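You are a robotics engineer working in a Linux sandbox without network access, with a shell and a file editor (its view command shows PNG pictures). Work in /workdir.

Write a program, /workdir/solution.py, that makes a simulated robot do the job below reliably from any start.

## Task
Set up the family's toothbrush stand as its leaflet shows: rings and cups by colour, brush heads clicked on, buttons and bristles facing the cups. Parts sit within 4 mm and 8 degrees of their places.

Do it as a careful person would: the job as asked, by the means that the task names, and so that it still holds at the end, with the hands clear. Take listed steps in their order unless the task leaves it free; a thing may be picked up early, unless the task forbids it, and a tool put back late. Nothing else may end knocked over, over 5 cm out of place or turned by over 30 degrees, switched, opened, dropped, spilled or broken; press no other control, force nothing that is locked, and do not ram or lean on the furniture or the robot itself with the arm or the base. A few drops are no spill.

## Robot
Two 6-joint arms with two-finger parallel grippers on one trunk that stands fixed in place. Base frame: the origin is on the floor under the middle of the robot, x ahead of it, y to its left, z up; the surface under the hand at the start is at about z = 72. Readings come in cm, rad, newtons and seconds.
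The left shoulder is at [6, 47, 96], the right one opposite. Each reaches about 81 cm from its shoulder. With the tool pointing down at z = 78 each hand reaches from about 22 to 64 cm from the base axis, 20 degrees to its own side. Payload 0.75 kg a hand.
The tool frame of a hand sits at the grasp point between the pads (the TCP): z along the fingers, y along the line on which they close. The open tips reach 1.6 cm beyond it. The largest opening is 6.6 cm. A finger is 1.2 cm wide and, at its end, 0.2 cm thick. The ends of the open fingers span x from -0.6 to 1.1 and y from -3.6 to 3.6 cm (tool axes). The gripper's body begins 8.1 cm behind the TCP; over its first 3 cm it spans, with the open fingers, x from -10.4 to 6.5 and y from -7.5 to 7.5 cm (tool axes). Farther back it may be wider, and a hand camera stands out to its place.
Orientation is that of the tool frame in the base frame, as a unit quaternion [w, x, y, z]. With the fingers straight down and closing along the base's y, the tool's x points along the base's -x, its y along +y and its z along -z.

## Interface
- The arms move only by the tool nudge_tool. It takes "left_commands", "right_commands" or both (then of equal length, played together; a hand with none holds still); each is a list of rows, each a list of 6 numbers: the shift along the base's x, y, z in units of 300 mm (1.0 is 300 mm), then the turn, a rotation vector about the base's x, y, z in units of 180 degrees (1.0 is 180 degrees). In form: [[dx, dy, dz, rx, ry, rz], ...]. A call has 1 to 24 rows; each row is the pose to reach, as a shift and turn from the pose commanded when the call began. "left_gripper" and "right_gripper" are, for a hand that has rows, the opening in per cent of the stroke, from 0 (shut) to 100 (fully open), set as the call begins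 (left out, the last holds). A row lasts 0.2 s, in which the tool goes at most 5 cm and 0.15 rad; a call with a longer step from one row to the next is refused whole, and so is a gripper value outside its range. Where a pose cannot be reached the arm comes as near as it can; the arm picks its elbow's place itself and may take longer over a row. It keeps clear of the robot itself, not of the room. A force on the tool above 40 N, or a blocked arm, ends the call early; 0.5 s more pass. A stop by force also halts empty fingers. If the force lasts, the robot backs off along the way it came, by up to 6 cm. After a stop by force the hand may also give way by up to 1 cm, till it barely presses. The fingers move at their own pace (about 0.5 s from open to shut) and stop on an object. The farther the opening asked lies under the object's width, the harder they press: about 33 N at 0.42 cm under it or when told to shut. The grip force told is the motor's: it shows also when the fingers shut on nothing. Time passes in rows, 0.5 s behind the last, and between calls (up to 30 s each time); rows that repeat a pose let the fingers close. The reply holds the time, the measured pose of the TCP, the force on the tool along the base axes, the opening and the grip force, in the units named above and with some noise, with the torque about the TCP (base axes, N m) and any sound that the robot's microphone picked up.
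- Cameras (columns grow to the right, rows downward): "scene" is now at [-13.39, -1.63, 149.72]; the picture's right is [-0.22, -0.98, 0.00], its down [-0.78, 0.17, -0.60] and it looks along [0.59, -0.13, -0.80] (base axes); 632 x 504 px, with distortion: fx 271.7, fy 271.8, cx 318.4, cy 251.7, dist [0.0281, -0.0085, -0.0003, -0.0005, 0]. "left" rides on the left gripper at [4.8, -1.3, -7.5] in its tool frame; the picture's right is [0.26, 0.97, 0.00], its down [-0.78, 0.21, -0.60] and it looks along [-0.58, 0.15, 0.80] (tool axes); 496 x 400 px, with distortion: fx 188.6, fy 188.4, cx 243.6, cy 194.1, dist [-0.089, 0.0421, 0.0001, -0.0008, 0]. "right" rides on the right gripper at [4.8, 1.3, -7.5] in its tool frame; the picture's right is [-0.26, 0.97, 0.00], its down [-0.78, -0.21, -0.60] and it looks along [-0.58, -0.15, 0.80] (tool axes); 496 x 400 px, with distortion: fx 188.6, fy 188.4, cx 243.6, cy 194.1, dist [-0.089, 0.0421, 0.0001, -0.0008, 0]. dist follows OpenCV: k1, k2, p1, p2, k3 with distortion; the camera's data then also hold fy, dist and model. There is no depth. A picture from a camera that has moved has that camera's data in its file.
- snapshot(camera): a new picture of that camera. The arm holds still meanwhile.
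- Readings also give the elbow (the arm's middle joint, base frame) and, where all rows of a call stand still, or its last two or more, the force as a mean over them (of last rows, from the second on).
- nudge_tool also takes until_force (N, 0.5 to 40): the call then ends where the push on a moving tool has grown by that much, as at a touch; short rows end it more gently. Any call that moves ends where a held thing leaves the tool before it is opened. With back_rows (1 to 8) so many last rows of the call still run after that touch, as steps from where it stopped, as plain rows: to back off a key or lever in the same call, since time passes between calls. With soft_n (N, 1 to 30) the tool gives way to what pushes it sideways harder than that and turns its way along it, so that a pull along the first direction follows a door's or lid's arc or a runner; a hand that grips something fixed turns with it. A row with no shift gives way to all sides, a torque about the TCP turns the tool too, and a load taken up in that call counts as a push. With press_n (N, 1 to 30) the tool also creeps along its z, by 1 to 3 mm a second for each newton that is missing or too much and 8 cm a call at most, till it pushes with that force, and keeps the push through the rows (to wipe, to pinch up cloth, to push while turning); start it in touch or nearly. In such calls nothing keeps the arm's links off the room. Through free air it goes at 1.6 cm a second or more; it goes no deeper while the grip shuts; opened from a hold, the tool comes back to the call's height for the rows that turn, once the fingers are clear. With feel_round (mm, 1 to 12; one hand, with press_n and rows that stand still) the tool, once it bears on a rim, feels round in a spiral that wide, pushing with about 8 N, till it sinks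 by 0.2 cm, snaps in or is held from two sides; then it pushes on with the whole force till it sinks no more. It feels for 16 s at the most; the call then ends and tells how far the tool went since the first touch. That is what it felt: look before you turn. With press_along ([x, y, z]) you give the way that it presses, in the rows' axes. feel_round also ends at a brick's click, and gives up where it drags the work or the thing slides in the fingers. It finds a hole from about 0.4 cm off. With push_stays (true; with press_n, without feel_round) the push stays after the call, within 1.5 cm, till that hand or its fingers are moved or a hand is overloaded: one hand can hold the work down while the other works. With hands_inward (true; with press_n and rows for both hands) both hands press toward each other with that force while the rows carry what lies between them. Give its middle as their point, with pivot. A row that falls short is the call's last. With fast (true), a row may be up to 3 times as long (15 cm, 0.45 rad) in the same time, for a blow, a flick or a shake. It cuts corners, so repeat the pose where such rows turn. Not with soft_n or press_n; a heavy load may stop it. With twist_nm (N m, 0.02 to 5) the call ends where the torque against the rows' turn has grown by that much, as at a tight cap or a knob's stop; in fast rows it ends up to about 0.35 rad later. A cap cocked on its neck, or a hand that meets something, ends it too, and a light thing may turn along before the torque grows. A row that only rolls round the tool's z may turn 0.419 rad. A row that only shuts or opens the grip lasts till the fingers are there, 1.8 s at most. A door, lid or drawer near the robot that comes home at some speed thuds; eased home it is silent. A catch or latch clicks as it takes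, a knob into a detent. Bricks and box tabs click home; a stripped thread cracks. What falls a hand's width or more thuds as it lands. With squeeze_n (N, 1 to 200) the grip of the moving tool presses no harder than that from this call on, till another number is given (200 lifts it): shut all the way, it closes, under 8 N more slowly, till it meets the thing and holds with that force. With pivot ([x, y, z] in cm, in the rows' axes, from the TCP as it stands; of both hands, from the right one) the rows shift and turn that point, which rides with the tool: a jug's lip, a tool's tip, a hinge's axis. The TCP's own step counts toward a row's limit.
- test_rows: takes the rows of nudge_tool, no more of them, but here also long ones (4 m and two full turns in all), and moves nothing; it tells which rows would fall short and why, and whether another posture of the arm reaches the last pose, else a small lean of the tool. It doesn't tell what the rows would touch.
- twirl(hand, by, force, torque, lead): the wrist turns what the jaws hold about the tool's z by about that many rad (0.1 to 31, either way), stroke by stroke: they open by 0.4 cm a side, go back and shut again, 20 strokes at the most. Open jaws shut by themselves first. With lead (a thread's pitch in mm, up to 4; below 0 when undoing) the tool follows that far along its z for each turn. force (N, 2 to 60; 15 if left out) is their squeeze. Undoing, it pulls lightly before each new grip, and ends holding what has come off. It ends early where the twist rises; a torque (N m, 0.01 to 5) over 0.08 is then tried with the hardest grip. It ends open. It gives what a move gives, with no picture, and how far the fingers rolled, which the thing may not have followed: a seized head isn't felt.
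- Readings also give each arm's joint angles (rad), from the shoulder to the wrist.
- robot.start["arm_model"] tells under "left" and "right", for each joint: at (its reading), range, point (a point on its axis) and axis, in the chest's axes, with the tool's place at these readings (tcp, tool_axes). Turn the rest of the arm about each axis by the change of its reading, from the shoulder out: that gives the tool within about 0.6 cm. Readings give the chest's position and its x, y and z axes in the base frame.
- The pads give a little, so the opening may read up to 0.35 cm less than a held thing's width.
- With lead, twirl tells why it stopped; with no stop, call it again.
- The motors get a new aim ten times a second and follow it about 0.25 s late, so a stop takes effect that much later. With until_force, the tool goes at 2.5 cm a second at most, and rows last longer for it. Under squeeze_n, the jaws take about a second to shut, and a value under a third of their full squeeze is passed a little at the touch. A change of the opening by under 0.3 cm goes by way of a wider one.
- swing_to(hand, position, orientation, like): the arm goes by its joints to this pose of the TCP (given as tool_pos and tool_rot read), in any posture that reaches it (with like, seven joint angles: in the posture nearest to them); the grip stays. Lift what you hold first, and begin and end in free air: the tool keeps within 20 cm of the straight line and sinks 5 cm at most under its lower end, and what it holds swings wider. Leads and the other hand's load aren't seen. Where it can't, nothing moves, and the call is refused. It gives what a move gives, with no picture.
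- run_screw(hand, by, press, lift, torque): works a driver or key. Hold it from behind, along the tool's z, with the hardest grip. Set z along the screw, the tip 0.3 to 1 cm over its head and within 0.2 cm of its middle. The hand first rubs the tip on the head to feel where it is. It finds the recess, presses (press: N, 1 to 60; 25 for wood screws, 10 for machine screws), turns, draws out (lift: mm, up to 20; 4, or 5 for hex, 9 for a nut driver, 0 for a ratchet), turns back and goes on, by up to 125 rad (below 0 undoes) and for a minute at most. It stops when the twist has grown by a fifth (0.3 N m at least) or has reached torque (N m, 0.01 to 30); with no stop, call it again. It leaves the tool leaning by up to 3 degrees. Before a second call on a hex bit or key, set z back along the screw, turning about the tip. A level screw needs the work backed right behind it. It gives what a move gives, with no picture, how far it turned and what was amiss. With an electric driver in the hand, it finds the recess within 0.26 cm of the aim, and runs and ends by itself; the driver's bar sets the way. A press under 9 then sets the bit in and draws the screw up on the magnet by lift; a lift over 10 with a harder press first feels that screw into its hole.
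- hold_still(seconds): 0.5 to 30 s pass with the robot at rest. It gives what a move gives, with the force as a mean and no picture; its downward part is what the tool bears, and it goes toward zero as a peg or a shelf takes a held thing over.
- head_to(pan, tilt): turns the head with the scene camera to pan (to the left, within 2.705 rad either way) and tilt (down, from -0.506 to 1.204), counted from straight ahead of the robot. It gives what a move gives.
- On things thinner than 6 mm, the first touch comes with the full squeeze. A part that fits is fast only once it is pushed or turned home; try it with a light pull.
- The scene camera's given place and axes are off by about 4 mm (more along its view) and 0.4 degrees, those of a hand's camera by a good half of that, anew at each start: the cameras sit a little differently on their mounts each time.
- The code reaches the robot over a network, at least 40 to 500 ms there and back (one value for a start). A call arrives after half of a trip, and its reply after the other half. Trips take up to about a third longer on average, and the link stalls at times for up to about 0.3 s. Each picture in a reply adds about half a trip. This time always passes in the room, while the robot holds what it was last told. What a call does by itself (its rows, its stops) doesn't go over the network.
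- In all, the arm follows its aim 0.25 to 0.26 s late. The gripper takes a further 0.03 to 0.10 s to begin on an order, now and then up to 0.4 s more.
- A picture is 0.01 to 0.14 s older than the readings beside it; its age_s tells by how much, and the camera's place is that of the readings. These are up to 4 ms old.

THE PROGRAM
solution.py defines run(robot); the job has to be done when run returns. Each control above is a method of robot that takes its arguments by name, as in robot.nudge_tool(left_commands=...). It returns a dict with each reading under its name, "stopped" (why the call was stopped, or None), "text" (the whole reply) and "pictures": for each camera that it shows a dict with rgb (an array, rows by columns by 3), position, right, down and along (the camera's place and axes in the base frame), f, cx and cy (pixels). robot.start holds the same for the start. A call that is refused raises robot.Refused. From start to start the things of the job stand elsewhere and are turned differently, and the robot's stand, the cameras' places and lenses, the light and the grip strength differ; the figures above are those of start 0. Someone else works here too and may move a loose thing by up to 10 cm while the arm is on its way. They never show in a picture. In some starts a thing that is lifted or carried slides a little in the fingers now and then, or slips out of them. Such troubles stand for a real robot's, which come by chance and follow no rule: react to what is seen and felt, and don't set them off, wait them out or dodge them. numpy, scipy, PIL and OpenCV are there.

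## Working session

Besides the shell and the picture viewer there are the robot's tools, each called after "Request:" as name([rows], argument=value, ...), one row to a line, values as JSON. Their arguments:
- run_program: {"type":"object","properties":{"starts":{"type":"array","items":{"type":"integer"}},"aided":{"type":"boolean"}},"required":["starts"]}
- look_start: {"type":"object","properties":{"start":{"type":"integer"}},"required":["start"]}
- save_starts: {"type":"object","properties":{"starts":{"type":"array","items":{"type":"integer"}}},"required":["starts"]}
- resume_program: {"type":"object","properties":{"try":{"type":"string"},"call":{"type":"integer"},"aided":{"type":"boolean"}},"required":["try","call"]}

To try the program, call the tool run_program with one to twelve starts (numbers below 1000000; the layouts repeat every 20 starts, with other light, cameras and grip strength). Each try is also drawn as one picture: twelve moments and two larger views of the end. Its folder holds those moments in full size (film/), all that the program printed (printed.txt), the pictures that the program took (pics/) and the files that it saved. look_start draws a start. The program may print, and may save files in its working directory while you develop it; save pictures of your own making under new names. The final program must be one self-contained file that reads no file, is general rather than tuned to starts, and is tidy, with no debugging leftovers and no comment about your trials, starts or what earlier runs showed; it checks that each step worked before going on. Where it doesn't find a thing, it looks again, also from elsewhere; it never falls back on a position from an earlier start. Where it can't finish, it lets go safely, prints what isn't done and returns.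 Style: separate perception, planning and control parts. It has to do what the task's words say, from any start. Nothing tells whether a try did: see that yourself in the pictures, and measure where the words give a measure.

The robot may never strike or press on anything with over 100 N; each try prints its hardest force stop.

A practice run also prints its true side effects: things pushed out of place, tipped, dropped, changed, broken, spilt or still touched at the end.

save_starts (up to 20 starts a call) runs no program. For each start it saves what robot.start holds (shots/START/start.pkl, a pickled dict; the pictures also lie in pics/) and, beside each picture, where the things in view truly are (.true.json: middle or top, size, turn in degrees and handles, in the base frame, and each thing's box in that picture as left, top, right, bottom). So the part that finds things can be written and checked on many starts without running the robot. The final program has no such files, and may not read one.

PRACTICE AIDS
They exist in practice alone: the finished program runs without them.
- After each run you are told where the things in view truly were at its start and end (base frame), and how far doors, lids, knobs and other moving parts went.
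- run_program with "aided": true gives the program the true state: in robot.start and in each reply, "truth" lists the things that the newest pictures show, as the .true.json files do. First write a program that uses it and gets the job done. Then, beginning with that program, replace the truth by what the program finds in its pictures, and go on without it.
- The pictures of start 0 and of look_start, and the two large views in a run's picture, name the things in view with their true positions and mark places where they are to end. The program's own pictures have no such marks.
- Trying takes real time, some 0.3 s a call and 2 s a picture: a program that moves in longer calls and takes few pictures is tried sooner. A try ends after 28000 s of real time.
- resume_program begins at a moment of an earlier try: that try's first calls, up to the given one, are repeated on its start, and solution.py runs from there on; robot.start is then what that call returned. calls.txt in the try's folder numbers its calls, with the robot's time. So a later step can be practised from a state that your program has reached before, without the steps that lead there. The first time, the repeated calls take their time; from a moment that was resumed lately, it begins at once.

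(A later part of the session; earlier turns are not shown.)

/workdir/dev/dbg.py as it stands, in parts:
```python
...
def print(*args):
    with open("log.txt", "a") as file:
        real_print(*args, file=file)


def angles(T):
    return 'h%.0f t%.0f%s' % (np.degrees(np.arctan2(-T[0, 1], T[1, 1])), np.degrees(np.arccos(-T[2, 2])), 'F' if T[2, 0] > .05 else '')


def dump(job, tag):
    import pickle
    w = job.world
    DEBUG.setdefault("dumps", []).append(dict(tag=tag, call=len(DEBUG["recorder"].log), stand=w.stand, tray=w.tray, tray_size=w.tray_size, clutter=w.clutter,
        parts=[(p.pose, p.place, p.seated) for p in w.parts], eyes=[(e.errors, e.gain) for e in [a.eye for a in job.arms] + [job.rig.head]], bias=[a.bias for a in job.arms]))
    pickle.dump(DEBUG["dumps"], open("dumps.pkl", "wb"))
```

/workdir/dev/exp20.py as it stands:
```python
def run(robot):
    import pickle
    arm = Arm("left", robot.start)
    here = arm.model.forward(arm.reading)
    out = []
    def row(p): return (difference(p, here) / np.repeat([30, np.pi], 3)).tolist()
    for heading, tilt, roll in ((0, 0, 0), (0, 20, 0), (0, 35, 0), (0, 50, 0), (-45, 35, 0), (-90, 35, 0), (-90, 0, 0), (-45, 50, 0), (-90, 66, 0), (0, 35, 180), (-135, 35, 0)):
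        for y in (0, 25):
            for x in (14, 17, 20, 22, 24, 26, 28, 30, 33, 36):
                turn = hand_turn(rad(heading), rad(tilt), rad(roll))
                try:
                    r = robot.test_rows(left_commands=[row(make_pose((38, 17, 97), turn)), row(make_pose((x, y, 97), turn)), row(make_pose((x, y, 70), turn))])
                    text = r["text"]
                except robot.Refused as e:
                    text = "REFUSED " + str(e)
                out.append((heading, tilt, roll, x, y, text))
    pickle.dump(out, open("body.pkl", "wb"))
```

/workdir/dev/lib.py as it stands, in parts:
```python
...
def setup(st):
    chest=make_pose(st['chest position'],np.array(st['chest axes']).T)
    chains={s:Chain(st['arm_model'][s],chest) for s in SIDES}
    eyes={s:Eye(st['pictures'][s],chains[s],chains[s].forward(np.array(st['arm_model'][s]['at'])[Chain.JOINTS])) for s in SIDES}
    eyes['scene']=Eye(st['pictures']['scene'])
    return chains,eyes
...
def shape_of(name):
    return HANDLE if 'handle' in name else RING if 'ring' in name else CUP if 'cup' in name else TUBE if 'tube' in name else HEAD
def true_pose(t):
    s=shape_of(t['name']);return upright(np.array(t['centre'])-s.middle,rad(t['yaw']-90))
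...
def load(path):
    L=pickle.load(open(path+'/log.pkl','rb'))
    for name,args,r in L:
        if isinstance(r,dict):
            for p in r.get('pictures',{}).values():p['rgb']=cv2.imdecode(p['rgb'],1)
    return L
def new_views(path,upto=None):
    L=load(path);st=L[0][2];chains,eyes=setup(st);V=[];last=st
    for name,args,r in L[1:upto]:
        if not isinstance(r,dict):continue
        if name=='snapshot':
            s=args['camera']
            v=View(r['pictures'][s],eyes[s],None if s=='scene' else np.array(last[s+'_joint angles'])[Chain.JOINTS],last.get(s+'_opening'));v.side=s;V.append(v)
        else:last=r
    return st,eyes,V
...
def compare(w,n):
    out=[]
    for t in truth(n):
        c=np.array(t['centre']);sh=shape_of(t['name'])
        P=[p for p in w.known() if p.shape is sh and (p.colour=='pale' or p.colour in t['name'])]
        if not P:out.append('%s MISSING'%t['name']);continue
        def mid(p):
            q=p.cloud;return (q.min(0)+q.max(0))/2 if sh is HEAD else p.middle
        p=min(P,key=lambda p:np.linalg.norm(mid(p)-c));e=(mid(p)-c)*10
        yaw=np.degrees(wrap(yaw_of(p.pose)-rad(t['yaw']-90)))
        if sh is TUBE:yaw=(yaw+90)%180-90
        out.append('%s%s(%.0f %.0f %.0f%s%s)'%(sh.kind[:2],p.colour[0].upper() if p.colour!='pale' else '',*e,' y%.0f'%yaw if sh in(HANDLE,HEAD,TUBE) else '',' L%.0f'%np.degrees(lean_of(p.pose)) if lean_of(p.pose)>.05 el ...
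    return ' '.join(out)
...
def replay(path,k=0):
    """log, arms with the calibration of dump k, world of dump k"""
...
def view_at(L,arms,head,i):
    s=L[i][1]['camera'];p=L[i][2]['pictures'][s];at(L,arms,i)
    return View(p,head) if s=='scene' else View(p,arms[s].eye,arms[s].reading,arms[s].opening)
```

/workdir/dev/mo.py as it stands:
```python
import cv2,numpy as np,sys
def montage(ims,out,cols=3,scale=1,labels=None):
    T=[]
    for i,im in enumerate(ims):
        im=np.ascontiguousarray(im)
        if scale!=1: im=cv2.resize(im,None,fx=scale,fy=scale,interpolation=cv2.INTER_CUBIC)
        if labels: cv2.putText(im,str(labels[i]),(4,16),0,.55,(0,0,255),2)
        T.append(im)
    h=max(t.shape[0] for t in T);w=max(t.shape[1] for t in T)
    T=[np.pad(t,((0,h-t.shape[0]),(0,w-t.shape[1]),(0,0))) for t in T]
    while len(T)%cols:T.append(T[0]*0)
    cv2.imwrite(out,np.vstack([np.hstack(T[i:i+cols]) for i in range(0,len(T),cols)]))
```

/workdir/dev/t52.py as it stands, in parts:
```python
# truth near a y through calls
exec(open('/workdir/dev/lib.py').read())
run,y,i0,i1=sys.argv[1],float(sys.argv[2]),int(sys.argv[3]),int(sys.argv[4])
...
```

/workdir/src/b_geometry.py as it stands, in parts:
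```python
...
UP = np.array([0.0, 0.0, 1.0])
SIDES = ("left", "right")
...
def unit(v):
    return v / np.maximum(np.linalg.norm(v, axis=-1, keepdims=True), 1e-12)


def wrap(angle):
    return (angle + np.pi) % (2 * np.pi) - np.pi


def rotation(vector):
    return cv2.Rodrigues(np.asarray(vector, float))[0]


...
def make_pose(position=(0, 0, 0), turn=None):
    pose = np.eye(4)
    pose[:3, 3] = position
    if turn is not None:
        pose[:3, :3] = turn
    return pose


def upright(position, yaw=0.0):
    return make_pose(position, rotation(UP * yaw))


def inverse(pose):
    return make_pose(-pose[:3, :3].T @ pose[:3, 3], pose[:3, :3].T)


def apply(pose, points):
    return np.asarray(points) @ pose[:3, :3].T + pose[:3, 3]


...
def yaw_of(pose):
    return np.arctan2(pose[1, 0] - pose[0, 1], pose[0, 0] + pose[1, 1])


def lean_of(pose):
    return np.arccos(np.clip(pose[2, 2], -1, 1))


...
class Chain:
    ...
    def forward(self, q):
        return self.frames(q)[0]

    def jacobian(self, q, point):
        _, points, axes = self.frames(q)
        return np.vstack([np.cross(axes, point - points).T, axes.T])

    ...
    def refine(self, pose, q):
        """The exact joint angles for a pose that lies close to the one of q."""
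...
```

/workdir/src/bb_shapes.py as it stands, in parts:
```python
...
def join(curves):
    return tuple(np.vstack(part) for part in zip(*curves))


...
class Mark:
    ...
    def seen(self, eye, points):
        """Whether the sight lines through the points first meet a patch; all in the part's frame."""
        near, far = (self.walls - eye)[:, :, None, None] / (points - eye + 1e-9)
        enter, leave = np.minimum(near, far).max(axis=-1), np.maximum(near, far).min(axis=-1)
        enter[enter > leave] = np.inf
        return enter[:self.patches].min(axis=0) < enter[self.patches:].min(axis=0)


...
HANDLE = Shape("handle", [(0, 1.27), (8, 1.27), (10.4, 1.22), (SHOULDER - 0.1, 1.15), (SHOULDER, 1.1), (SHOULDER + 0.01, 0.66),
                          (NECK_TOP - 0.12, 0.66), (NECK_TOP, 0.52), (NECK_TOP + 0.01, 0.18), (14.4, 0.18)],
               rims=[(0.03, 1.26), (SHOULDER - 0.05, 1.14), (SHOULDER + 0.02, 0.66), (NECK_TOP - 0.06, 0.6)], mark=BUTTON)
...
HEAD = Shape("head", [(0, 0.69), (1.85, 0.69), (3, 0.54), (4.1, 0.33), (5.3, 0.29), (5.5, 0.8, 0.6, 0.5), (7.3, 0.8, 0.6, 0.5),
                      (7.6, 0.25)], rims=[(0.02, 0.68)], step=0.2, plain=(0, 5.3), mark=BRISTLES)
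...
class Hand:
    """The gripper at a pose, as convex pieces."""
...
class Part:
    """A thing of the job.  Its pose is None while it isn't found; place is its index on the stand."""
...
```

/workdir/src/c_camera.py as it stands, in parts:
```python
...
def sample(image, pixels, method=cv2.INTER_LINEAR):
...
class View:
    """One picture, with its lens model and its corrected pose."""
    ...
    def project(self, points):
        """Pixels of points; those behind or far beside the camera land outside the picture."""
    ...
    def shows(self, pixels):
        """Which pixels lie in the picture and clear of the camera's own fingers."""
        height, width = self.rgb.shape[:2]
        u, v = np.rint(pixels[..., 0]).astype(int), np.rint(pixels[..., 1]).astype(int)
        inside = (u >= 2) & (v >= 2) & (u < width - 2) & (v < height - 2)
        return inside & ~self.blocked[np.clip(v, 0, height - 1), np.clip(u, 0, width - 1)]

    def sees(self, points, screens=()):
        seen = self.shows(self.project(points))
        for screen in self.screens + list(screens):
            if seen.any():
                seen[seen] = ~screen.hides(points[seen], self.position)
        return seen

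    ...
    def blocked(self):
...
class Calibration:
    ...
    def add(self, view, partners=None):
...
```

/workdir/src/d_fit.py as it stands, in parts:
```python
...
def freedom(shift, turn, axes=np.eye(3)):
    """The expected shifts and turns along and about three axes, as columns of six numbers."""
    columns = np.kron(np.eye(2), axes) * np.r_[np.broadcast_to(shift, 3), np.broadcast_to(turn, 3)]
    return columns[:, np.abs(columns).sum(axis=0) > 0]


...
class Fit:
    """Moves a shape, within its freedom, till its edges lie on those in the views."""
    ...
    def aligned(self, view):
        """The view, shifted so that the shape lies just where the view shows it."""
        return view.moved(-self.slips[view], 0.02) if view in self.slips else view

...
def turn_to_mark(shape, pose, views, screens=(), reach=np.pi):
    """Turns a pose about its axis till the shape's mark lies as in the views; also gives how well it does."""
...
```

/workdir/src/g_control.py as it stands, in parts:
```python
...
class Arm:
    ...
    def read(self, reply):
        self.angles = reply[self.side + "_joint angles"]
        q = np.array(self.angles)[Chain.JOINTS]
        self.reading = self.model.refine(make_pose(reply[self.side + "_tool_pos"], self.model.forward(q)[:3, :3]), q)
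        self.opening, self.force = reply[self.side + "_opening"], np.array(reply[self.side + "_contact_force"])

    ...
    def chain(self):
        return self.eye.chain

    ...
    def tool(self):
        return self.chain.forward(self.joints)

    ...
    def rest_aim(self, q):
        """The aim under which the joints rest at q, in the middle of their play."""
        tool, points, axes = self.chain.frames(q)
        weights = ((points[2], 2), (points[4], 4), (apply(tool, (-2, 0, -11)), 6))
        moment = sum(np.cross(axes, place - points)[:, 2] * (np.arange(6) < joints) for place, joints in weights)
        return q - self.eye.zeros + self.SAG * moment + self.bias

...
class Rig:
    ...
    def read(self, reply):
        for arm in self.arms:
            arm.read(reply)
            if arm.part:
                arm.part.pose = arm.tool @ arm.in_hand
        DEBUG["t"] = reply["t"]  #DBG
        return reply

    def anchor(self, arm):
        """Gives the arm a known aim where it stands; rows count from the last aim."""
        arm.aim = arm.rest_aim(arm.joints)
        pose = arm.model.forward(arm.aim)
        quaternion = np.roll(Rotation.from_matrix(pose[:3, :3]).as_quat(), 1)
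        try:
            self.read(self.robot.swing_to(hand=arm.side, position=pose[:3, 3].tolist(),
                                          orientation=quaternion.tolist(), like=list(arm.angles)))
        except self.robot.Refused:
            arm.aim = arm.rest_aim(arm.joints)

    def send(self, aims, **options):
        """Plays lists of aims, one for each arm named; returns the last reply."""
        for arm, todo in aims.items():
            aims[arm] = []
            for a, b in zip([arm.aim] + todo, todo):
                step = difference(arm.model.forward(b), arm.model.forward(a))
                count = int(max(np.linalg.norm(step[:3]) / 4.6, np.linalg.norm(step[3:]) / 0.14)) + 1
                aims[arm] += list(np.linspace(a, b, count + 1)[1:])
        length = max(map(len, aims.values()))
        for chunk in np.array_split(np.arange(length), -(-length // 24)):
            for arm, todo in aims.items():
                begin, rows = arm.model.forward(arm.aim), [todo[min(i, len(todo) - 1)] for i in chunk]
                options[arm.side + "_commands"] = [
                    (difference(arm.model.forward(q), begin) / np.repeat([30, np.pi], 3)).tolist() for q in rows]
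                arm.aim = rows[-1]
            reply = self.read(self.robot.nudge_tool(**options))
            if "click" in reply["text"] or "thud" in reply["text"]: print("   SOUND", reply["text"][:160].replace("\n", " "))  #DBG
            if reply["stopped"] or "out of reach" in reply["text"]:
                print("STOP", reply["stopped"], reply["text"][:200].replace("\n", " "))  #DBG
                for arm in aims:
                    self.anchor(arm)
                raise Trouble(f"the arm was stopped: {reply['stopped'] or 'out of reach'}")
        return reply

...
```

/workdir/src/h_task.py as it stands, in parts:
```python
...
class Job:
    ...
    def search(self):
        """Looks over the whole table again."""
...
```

```bash
cd /workdir; export OMP_NUM_THREADS=1 OPENBLAS_NUM_THREADS=1; cat > dev/t53.py <<'E'
exec(open('/workdir/dev/lib.py').read())
rows=[]
for run in ('015_start0','015_start1','015_start10'):
    L,arms,head,w=replay('runs/'+run)
    aim={s:None for s in SIDES};hist=[]
    for i,(n,a,r) in enumerate(L[1:],1):
        if not isinstance(r,dict):continue
        if n=='swing_to':
            s=a['hand'];q=np.roll(a['orientation'],-1);arms[s].read(r)
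            aim[s]=arms[s].model.refine(make_pose(a['position'],Rotation.from_quat(q).as_matrix()),arms[s].reading)
        if n=='nudge_tool':
            for s in SIDES:
                arms[s].read(r)
                if s+'_commands' in a:
                    row=np.array(a[s+'_commands'][-1])*np.repeat([30,np.pi],3);p=arms[s].model.forward(aim[s])
                    aim[s]=arms[s].model.refine(make_pose(p[:3,3]+row[:3],rotation(row[3:])@p[:3,:3]),arms[s].reading)
                    hist.append((i,s,aim[s].copy(),arms[s].reading.copy(),arms[s].force.copy(),np.array(r[s+'_ft_torque']),r.get('heard')))
    for k,h in enumerate(hist):
        if h[6]=='snap':
            print(run,h[0],h[1],'q',h[3].round(2))
            for g in hist[k-3:k+4]:
                arm=arms[g[1]];q=g[3]+arm.eye.zeros;T=arm.chain.forward(q);J=arm.chain.jacobian(q,T[:3,3])
                tau=J[:3].T@g[4]+J[3:].T@g[5]*100
                rest=arm.rest_aim(q)
                d=(g[2]-rest)
                print('  ',g[0],(d*1000).round(0),'tau',(-tau).round(0),'F',g[4],'Jz',J[2].round(0))
                rows.append((d,-tau))
D=np.array([r[0] for r in rows]);Tq=np.array([r[1] for r in rows])
for j in range(6):print(j,np.polyfit(D[:,j],Tq[:,j],1)/100,np.corrcoef(D[:,j],Tq[:,j])[0,1])
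E
python3 dev/t53.py | cut -c1-190 | (head -26; tail -6)
```

```text
015_start0 384 left q [ 0.75  0.78  1.08 -0.36  0.71  0.61]
   381 [ -2.   3.  11.   8.  -5. -10.] tau [-40. 166. 108.   7.  30.   3.] F [-0.1 -0.7  2.6] Jz [ -0. -66. -40.  -4. -10.   0.]
   382 [-2. 18. 16.  8.  5. -5.] tau [ 35. 470. 233.  30.  32.  -2.] F [-1.9  2.2  7.4] Jz [ -0. -66. -40.  -4. -10.   0.]
   383 [ 0. 29. 22. 11.  7. -2.] tau [ 26. 666. 414.  42. 109.  -5.] F [ 0.4  0.2 10.1] Jz [ -0. -65. -40.  -4. -10.   0.]
   384 [ 3. 35. 28. 12. 13. -0.] tau [ 33. 919. 584.  67. 163.  -1.] F [ 1.  -0.1 13.8] Jz [ -0. -65. -40.  -4. -10.   0.]
   385 [ 3. 47. 34. 22. 23. -3.] tau [  41. 1211.  825.  101.  251.    7.] F [ 3.6 -2.  18. ] Jz [ -0. -65. -40.  -4. -10.   0.]
   386 [ 6. 57. 41. 30. 31. -3.] tau [ 131. 1513.  981.  135.  276.   10.] F [ 3.3  0.1 22.7] Jz [ -0. -65. -40.  -4. -10.   0.]
   387 [ 8. 70. 52. 33. 36. -1.] tau [  23. 1894. 1228.  130.  360.    5.] F [ 2.6 -1.5 28.4] Jz [ -0. -65. -40.  -4. -10.   0.]
015_start0 448 right q [ 0.83  0.85  0.97 -0.6   0.81  0.95]
   445 [ 3. -1.  6.  4. -1.  3.] tau [  6.  70. -57.  -5. -70.  -0.] F [-4.2 -3.7  1.6] Jz [  0. -67. -40.  -8.  -7.   0.]
   446 [ 2. 13. 12. 14. -1. -4.] tau [  9. 298. 101.  23. -26.  -3.] F [-3.3 -3.   4.9] Jz [  0. -66. -40.  -8.  -7.   0.]
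   447 [ 4. 22. 23. 11. -1.  4.] tau [ 61. 539. 259.  65.   9.  -2.] F [-2.2 -3.1  8.4] Jz [  0. -66. -39.  -8.  -8.   0.]
   448 [ 7. 30. 31. 18.  6.  9.] tau [ 45. 798. 450. 108.  69.   9.] F [-0.6 -1.5 12.2] Jz [  0. -66. -39.  -7.  -8.   0.]
   449 [ 9. 40. 41. 36.  9.  3.] tau [  40. 1138.  707.  156.  150.   14.] F [ 1.7  0.6 17.1] Jz [  0. -66. -39.  -7.  -8.   0.]
   450 [12. 54. 47. 38. 13.  1.] tau [ 116. 1447.  815.  181.  135.    5.] F [-1.  -3.3 22. ] Jz [  0. -66. -39.  -7.  -8.   0.]
   451 [17. 70. 53. 40. 24.  4.] tau [ 118. 1837. 1129.  223.  254.    9.] F [ 2.5 -0.4 27.5] Jz [  0. -66. -39.  -6.  -8.   0.]
015_start0 635 left q [ 0.43  0.8   1.    0.54  1.1  -1.41]
   632 [ -3.   1.   2. -11.   5.   0.] tau [ 55. 252. 260. -55. 120.  -3.] F [ 5.5 -2.5  3.6] Jz [ -0. -61. -35.  10.  -3.   0.]
   633 [ -2.  15.  10. -22.   2.   1.] tau [-34. 452. 194. -74. -39.  -1.] F [-3.2  1.4  7.8] Jz [ -0. -61. -35.  10.  -3.   0.]
   634 [ -7.  24.  17. -33.   6.   3.] tau [ -76.  716.  467. -158.   84.   -8.] F [ 1.8 -2.7 11.5] Jz [ -0. -61. -35.  10.  -4.   0.]
   635 [-13.  36.  24. -39.   2.   0.] tau [-124.  930.  525. -195.   37.  -10.] F [-1.4 -1.6 15.4] Jz [ -0. -60. -35.   9.  -4.   0.]
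   636 [-17.  49.  31. -45.   5.  -5.] tau [-176. 1204.  615. -224.  -10.   -7.] F [-4.6 -0.5 20.4] Jz [ -0. -60. -35.   9.  -4.   0.]
   637 [-19.  59.  41. -53.   3.  -6.] tau [-166. 1619.  890. -286.   57.  -17.] F [-3.1 -1.5 27.1] Jz [ -0. -60. -35.   8.  -4.   0.]
   638 [-19.  73.  46. -66.  10.  -3.] tau [-214. 1956. 1243. -353.  210.  -23.] F [ 4.  -6.7 32.2] Jz [ -0. -60. -35.   8.  -4.   0.]
015_start1 395 left q [ 0.74  0.77  1.09 -0.23  0.67  0.32]
   392 [-1.  5.  6.  1.  5.  2.] tau [-56. 222. 229.   4. 106.   4.] F [ 3.1 -3.5  3. ] Jz [ -0. -66. -41.  -2. -11.   0.]
0 [102.38   -0.064] 0.875567608970485
1 [242.866   0.65 ] 0.9799493890686579
2 [218.74    0.366] 0.9173098614981263
3 [48.559 -0.094] 0.9805218357814857
4 [105.245   0.129] 0.9296829886336312
5 [2.275 0.017] 0.12962096703819265
```

```bash
cd /workdir; export OMP_NUM_THREADS=1 OPENBLAS_NUM_THREADS=1; cat > dev/t54.py <<'E'
# collect views of heads/handles with true poses
exec(open('/workdir/dev/lib.py').read())
out=[]
for run in sys.argv[1:]:
    r='runs/'+run;L,arms,head,w=replay(r)
    for i,(n,a,rep) in enumerate(L):
        if n!='snapshot' or a['camera']=='scene':continue
        v=view_at(L,arms,head,i);v.doubt=.03
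        other=arms['left' if a['camera']=='right' else 'right']
        T=rep['truth'];P=[]
        for t in T:
            if 'stand' in t['name'] or t.get('tilt',0)>1: continue
            sh=shape_of(t['name']);pose=true_pose(t)
            if sh is HEAD: pose=pose@make_pose((-.25,0,0))
            P.append(Part(sh,'pale',pose))
        for p in P:
            sh=p.shape
            if not sh.mark:continue
            d=v.position-apply(p.pose,sh.mark.middle)
            if np.linalg.norm(d)>34:continue
            scr=[w,Hand(other.tool,other.opening)]+[q for q in P if q is not p and np.linalg.norm((q.middle-p.middle)[:2])>1.5 and np.linalg.norm((q.middle-p.middle)[:2])<14]
            c=apply(p.pose,sh.mark.middle+[[.9,0,0],[0,0,0],[0,0,.8],[0,0,-.8]])
            if not v.sees(c,scr).all():continue
            f=Fit(sh,p.pose,[v],freedom(.3,(.008,.008,0)),screens=scr)
            if f.support<.42 or f.count<25:continue
            va=f.aligned(v);pose=upright(f.pose[:3,3],yaw_of(p.pose));pose[:3,:3]=f.pose[:3,:3]
            u=va.project(apply(pose,sh.mark.middle));h=int(2.6*va.focal/np.linalg.norm(d)*2)+4
            x0,y0=np.maximum(u.astype(int)-h,0)
            M=va.matrix.copy();M[0,2]-=x0;M[1,2]-=y0
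            out.append(dict(kind=sh.kind,run=run,i=i,pose=pose,cam=va.pose,matrix=M,dist=va.distortion,rgb=va.rgb[y0:y0+2*h,x0:x0+2*h].copy(),blocked=va.blocked[y0:y0+2*h,x0:x0+2*h].copy(),gain=va.eye.gain,true=p.pose,support=f.support))
    print(run,len(out),flush=True)
pickle.dump(out,open('/tmp/crops_%s.pkl'%sys.argv[1],'wb'))
E
(timeout 550 python3 dev/t54.py 015_start0 015_start1 015_start2 > /tmp/a.txt 2>&1 &) ; timeout 550 python3 dev/t54.py 015_start7 012_start7 014_start2; cat /tmp/a.txt
```

```text
015_start7 510
012_start7 531
015_start0 445Traceback (most recent call last):
  File "/workdir/dev/t54.py", line 10, in <module>
    T=rep['truth'];P=[]
      ~~~^^^^^^^^^
KeyError: 'truth'
```

```bash
cd /workdir; export OMP_NUM_THREADS=1 OPENBLAS_NUM_THREADS=1; python3 - <<'E'
s=open('dev/lib.py').read()
s=s.replace("""    for name,args,r in L:
        if isinstance(r,dict):
            for p in r.get('pictures',{}).values():p['rgb']=cv2.imdecode(p['rgb'],1)
    return L""","""    for name,args,r in L:
        if isinstance(r,dict) and 'pictures' in r:
            r['pictures']={k:Lazy(p) for k,p in r['pictures'].items()}
    return L
class Lazy(dict):
    def __getitem__(s,k):
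        v=dict.__getitem__(s,k);return cv2.imdecode(v,1) if k=='rgb' else v""")
open('dev/lib.py','w').write(s)
E
sed -i "s/if n!='snapshot' or a\['camera'\]=='scene':continue/if n!='snapshot' or a['camera']=='scene' or ('start0' not in run and 'start1'!=run[4:] and 'start10' not in run and i>135):continue/" dev/t54.py
timeout 550 python3 dev/t54.py 015_start7 015_start3 015_start10; cat /tmp/a.txt; ls -la /tmp/crops*
```

```text
015_start7 68
015_start3 143
015_start0 445
015_start1 883
Traceback (most recent call last):
  File "/workdir/dev/t54.py", line 13, in <module>
    sh=shape_of(t['name']);pose=true_pose(t)
                                ~~~~~~~~~^^^
  File "<string>", line 56, in true_pose
KeyError: 'yaw'Traceback (most recent call last):
  File "/workdir/dev/t54.py", line 13, in <module>
    sh=shape_of(t['name']);pose=true_pose(t)
                                ~~~~~~~~~^^^
  File "<string>", line 56, in true_pose
KeyError: 'yaw'
ls: cannot access '/tmp/crops*': No such file or directory
```

```bash
cd /workdir; export OMP_NUM_THREADS=1 OPENBLAS_NUM_THREADS=1; sed -i "s/if 'stand' in t\['name'\] or/if 'yaw' not in t or 'stand' in t['name'] or/" dev/t54.py
(timeout 550 python3 dev/t54.py 015_start0 015_start1 015_start2 > /tmp/a.txt 2>&1 &) ; timeout 550 python3 dev/t54.py 015_start7 015_start3 015_start10; cat /tmp/a.txt; ls -la /tmp/crops*; python3 - <<'E'
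import pickle
for run in ('015_start2','015_start10'):
    L=pickle.load(open(f'/workdir/runs/{run}/log.pkl','rb'));seen=set()
    for i,(n,a,r) in enumerate(L):
        for t in (r.get('truth') or []) if isinstance(r,dict) else []:
            if 'yaw' not in t and str(t) not in seen and len(seen)<4: seen.add(str(t));print(run,i,t)
E
```

```text
015_start7 68
015_start3 143
015_start10 1088
015_start0 445
015_start1 883
015_start2 940
-rw-r--r-- 1 agent agent 41466707 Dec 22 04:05 /tmp/crops_015_start0.pkl
-rw-r--r-- 1 agent agent 33650200 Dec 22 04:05 /tmp/crops_015_start7.pkl
015_start2 236 {'name': 'green t-shirt', 'centre': [63.9, -41.0, 74.6], 'corners': [[53.4, -49.6, 72.2], [68.7, -50.9, 72.5], [73.9, -35.0, 76.4], [54.0, -33.7, 73.2]], 'top_z': 79.5}
015_start2 236 {'name': 'yellow t-shirt', 'centre': [64.6, 45.4, 75.0], 'corners': [[52.8, 48.3, 73.1], [62.7, 33.2, 73.7], [73.3, 48.3, 75.4], [63.0, 55.8, 72.2]], 'top_z': 82.5}
015_start10 439 {'name': 'green t-shirt', 'centre': [63.9, -41.0, 74.6], 'corners': [[53.4, -49.6, 72.2], [68.7, -50.8, 72.5], [73.9, -34.9, 76.4], [54.0, -33.7, 73.2]], 'top_z': 79.5}
015_start10 523 {'name': 'yellow t-shirt', 'centre': [64.6, 45.4, 75.0], 'corners': [[52.8, 48.3, 73.1], [62.7, 33.2, 73.7], [73.3, 48.4, 75.4], [63.0, 55.8, 72.2]], 'top_z': 82.5}
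```

```bash
cd /workdir; export OMP_NUM_THREADS=1 OPENBLAS_NUM_THREADS=1; cat > dev/crops.py <<'E'
exec(open('/workdir/dev/lib.py').read())
class E0:pass
def crop_view(c):
    v=View.__new__(View);v.rgb=c['rgb'];v.matrix=c['matrix'];v.distortion=c['dist'];v.focal=c['matrix'][0,0];v.pose=c['cam'];v.position=c['cam'][:3,3]
    v.blocked=c['blocked'];v.screens=[];v.doubt=.03;v.eye=E0();v.eye.gain=c['gain'];v.eye.chain=True
    sh=HEAD if c['kind']=='head' else HANDLE
    d=apply(inverse(c['pose']),v.position)-sh.mark.middle
    c['az']=np.degrees(np.arctan2(d[1],d[0]));c['el']=np.degrees(np.arcsin(d[2]/np.linalg.norm(d)));c['d']=np.linalg.norm(d);c['v']=v
    return c
def crops(kind):
    C=[crop_view(c) for f in sorted(glob.glob('/tmp/crops_*.pkl')) for c in pickle.load(open(f,'rb')) if c['kind']==kind and c['rgb'].size]
    U=[]
    for c in C:
        if not any(u['run']==c['run'] and abs(u['az']-c['az'])<1.5 and abs(u['el']-c['el'])<1.5 and abs(u['d']-c['d'])<1 for u in U):U.append(c)
    return U
def facing(c,sh,half=1.8,n=180):
    eye=apply(inverse(c['pose']),c['v'].position);m=sh.mark.middle
    side=unit(np.cross(UP,eye-m));rise=np.cross(unit(eye-m),side);g=np.linspace(-half,half,n)
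    P=m+g[None,:,None]*side-g[:,None,None]*rise
    return eye,P,sample(c['v'].rgb,c['v'].project(apply(c['pose'],P)),cv2.INTER_CUBIC)
E
cat > dev/t55.py <<'E'
exec(open('/workdir/dev/crops.py').read())
C=crops('head');print(len(C))
N=sorted([c for c in C if c['d']<14.5],key=lambda c:c['az']);print(len(N))
N=[N[int(i)] for i in np.linspace(0,len(N)-1,28)]
ims=[]
for c in N:
    eye,P,im=facing(c,HEAD);im=im[...,::-1].copy();cv2.putText(im,'%.0f %.0f %.0f'%(c['az'],c['el'],c['d']),(2,12),0,.45,(0,0,255));ims.append(im)
cv2.imwrite('/tmp/a.png',np.vstack([np.hstack(ims[i:i+7]) for i in range(0,28,7)]))
E
python3 dev/t55.py
```

```text
277
43
```

View /tmp/a.png

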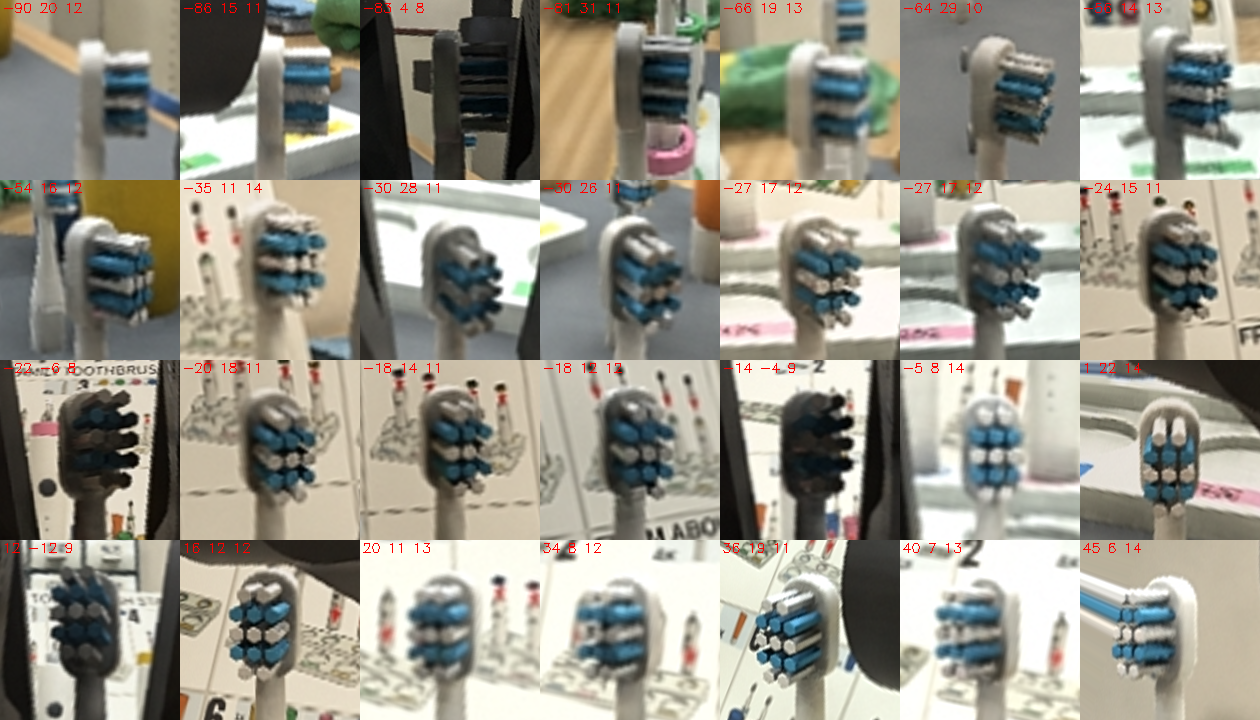

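```bash
cd /workdir; export OMP_NUM_THREADS=1 OPENBLAS_NUM_THREADS=1; cat > dev/t56.py <<'E'
exec(open('/workdir/dev/crops.py').read())
for kind,sh in (('head',HEAD),('handle',HANDLE)):
    C=crops(kind);R=[]
    for c in C:
        p,m=turn_to_mark(sh,c['pose'],[c['v']],(),.5)
        R.append((c['az'],c['el'],c['d'],m,np.degrees(wrap(yaw_of(p)-yaw_of(c['pose']))),np.degrees(lean_of(c['pose']))))
    R=np.array(R);print(kind,len(R))
    for dl,dh in ((0,17),(17,25),(25,35)):
        s=[]
        for a in range(-105,106,15):
            k=(np.abs(R[:,0]-a)<7.5)&(R[:,2]>=dl)&(R[:,2]<dh)&(R[:,3]>.55)
            if k.sum()>1:s.append('%d:%+.1f±%.1f(%d)'%(a,np.median(R[k,4]),1.48*np.median(np.abs(R[k,4]-np.median(R[k,4]))),k.sum()))
        print(dl,' '.join(s))
E
python3 dev/t56.py
```

```text
head 277
0 -90:+0.2±4.4(4) -75:+14.0±28.6(2) -60:+2.6±11.8(6) -30:+3.3±4.5(6) -15:+3.3±4.8(4) 0:-0.5±2.4(6) 15:+3.0±1.4(3) 30:-6.5±7.8(4) 45:+1.0±4.3(3)
17 -105:+15.3±5.0(7) -90:+5.0±5.2(6) -75:+5.6±4.6(2) -60:+3.0±6.4(10) -45:-1.3±8.3(3) -30:+3.0±6.7(7) -15:+0.7±0.8(4) 0:-0.3±1.7(10) 15:-1.3±0.3(2) 30:+0.7±1.8(2) 45:-9.3±4.9(2) 60:-1.9±1.3(4) 75:-12.6±7.9(5) 90:-6.8±3.5(6)
25 -105:-3.1±9.2(14) -90:+0.1±6.6(7) -75:+2.2±3.0(9) -45:+2.1±15.8(5) 0:-0.1±1.7(4) 15:-3.2±0.7(3) 30:-0.1±0.9(3) 45:-1.5±6.6(2) 60:-0.5±4.2(13) 75:-9.0±10.0(8) 90:+6.6±4.7(2)
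handle 615
0 -60:-2.4±2.0(9) -45:-2.0±2.6(5) -30:-1.5±2.9(11) -15:-0.4±0.6(6) 0:-0.9±1.9(41) 15:-1.0±1.5(13) 30:-1.7±1.2(8) 45:+2.7±1.0(7)
17 -60:-2.6±2.9(24) -45:-3.7±1.7(4) -30:-2.2±2.7(6) -15:-1.4±1.4(10) 15:-1.2±1.1(13) 30:+0.6±0.5(6) 45:+3.7±2.2(11) 60:+5.6±2.6(5)
25 -75:-6.3±1.5(4) -60:-3.1±2.6(13) -45:+0.8±3.8(13) -30:-0.9±2.0(14) -15:+0.5±1.8(10) 0:-1.4±1.8(26) 15:-0.8±1.5(27) 30:-0.4±1.8(19) 45:-1.3±1.8(14) 60:+0.6±4.1(11) 75:+1.4±0.0(5)
```

```bash
cd /workdir; export OMP_NUM_THREADS=1 OPENBLAS_NUM_THREADS=1; cat > dev/t57.py <<'E'
# own-camera views of held heads
exec(open('/workdir/dev/crops.py').read())
ims=[]
for run in ('015_start0','015_start1','015_start10'):
    L,arms,head,w=replay('runs/'+run);last=-99
    for i,(n,a,rep) in enumerate(L):
        if n!='snapshot' or a['camera']=='scene':continue
        at(L,arms,i);arm=arms[a['camera']]
        if not 1<arm.opening<1.4 or i-last<7:continue
        last=i;v=view_at(L,arms,head,i)
        T=[t for t in rep['truth'] if 'head' in t['name'] and np.linalg.norm(t['centre']-arm.tool[:3,3])<4]
        if not T:continue
        p=Part(HEAD,'pale',true_pose(T[0])@make_pose((-.25,0,0)))
        f=Fit(HEAD,p.pose,[v],freedom(.3,(.04,.04,0)))
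        c=dict(pose=f.pose,v=v);eye,P,im=facing(c,HEAD,1.8,120);d=eye-HEAD.mark.middle
        b=sample(v.balanced,v.project(apply(f.pose,P)));tone=np.clip(np.log((b[...,2]+5)/(b[...,0]+5)),0,1)
        im=np.clip(im[...,::-1]*(160/np.percentile(im[30:90,30:90],85)),0,255).astype(np.uint8).copy();bl=~v.shows(v.project(apply(f.pose,P)));t=np.repeat((tone*255).astype(np.uint8)[...,None],3,2);t[bl,2]=150
        cv2.putText(im,'%.0f t%.0f'%(np.degrees(np.arctan2(d[1],d[0])),np.degrees(np.arccos(-arm.tool[2,2]))),(2,12),0,.45,(0,0,255));ims.append(np.vstack([im,t]))
print(len(ims));ims+=[ims[0]*0]*(-len(ims)%10)
cv2.imwrite('/tmp/a.png',np.vstack([np.hstack(ims[i:i+10]) for i in range(0,len(ims),10)]))
E
python3 dev/t57.py
```

```text
21
```

View /tmp/a.png

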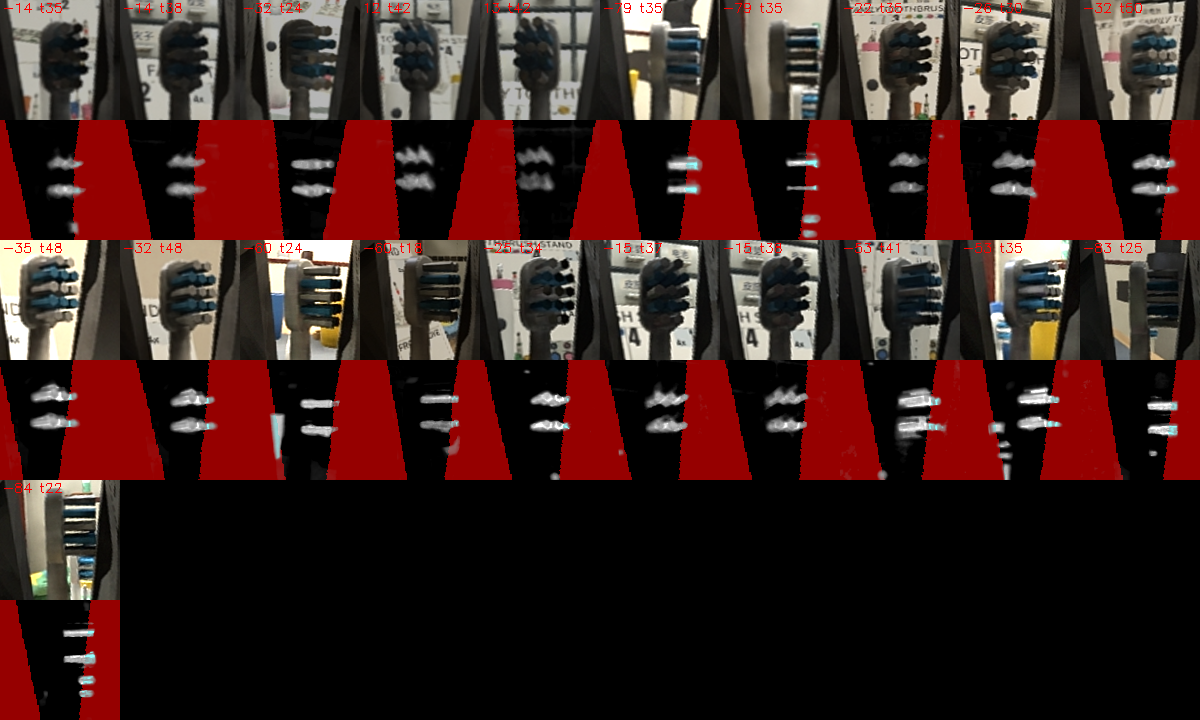

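```bash
cd /workdir; grep -h "wiggled" runs/015*/log.txt; python3 - <<'E'
import glob,re
for f in sorted(glob.glob('/workdir/runs/015*/log.txt')):
    L=open(f).read().split('\n');kind=None;out=[]
    for i,l in enumerate(L):
        if ' final ' in l: kind=[k for k in ('handle','head','tube','cup','ring') if k in l][0]
        if 'glide 0 ' in l:
            g=lambda s:re.search(r'\[(.*?)\]',s).group(1).split()
            a,b=g(L[i-1]),g(l)
            out.append('%s %s>%s %s'%(kind[:2],','.join(a),','.join(b),'ok' if 'down' in L[i+1] else 'ok2' if 'down' in L[i+2] else 'ok3' if 'down' in L[i+3] and 'wigg' in L[i+2] else 'FAIL'))
    print(' | '.join(out))
E
```

```text
   wiggled [ 2.6 -1.4 -1.3] [10.1 -9.5 -1.2]
   wiggled [-2.  -1.2 -1.1] [ 5.6 -2.9  2.2]
   wiggled [11.  -8.1 19.8] [ 7.4 -3.7  6.6]
   wiggled [11.6 -8.1 21. ] [ 5.4 -3.2  8.1]
   wiggled [10.9 -9.3 21.5] [ 6.  -1.9  7.5]
   wiggled [10.4  9.2 18.9] [6.1 4.8 6.3]
   wiggled [1.8 1.8 1.3] [ 4.8  4.5 -2.6]
   wiggled [ 3.1 -4.1 -2.2] [ 4.4 -5.3  3. ]
ha 0.4,1.7,-1.7>1.4,-0.8,-1.6 ok3 | ha -0.1,-2.3,-1.5>-2.2,0.2,-9.8 ok | ha 0.3,1.8,-0.4>2.1,-0.7,1.1 ok3 | ha 0.9,-0.1,0.1>1.1,0.7,-7. ok | he 0.6,-0.8,-0.>1.5,-1.6,-4.4 ok | he 2.5,1.,4.2>2.2,-0.8,-5.1 ok | he 0.,0.4,1.1>1.2,-0.5,-0.3 ok2
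ha 1.9,-1.8,3.9>-0.1,-1.4,-7.7 ok | ha 1.3,0.5,3.5>-1.2,-0.2,-9.2 ok | ha 1.8,1.1,0.1>4.7,-1.3,2.6 FAIL | ha 1.8,-0.7,2.3>5.5,-2.7,3.7 FAIL | ha 1.8,-0.8,1.5>5.3,-2.6,4. FAIL | ha -0.,-0.3,-0.4>-1.7,-0.7,-6.3 ok | ha 0.2,-0.7,0.5>0.6,1.1,-6.1 ok | he -0.,0.2,0.9>2.1,-1.9,-3.3 ok2 | he 1.,1.3,-0.5>2.4,-3.1,-1.7 FAIL | he 2.,2.3,-2.6>0.4,1.3,-6.4 ok | he 2.8,-0.,4.7>3.5,0.5,-5. ok | he 0.9,-0.5,0.4>3.8,1.,-1.9 ok2
ha -0.7,0.1,-1.3>-2.5,1.1,-8.5 ok | ha 0.9,-1.1,-0.>1.7,1.,-2. ok2 | ha 0.1,-0.5,-0.1>-0.7,1.2,-7.5 ok | ha 1.3,-2.3,-0.2>4.6,2.5,1.1 FAIL | ha 0.6,-1.4,0.>1.4,1.2,-1.4 ok3 | he 0.7,0.1,0.2>1.,-2.,-3.2 FAIL | he 0.8,-0.1,7.3>0.6,-1.7,-4.4 ok | he -0.8,0.8,2.6>1.6,-1.,-1.6 ok2 | cu 1.2,-0.,0.8>0.8,0.7,-5. ok | cu 1.6,-2.4,4.>1.6,-1.6,-1.5 ok3 | cu 0.3,1.4,-0.>0.6,0.9,-4.7 ok
ha 1.,-0.9,2.6>4.6,-1.7,1.5 ok2 | ha 0.,-0.6,-0.1>-0.6,-0.4,-8.3 ok | ha 0.1,-0.4,1.7>0.8,-1.7,0.2 ok2 | ha -0.9,-0.9,2.3>-1.,0.8,-7.6 ok
ha -0.2,-1.,-0.7>2.4,1.6,-0.4 ok2 | he 0.,-0.4,-1.1>2.,2.,-1.4 ok2 | cu 0.9,-2.4,-0.4>-0.6,1.6,-6.2 ok
ha 1.1,1.2,5.4>2.3,1.1,-1.6 ok2 | tu -0.4,-0.2,-0.3>2.9,-0.9,0.4 ok2 | cu 0.6,2.7,-2.9>-1.,-0.3,-5.4 ok | cu -0.2,1.5,-0.8>0.2,-0.3,-7.5 ok | cu -0.,-1.7,-0.>1.4,-1.,-4. ok | cu -0.2,-0.5,0.7>1.6,1.6,-4.5 ok
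```

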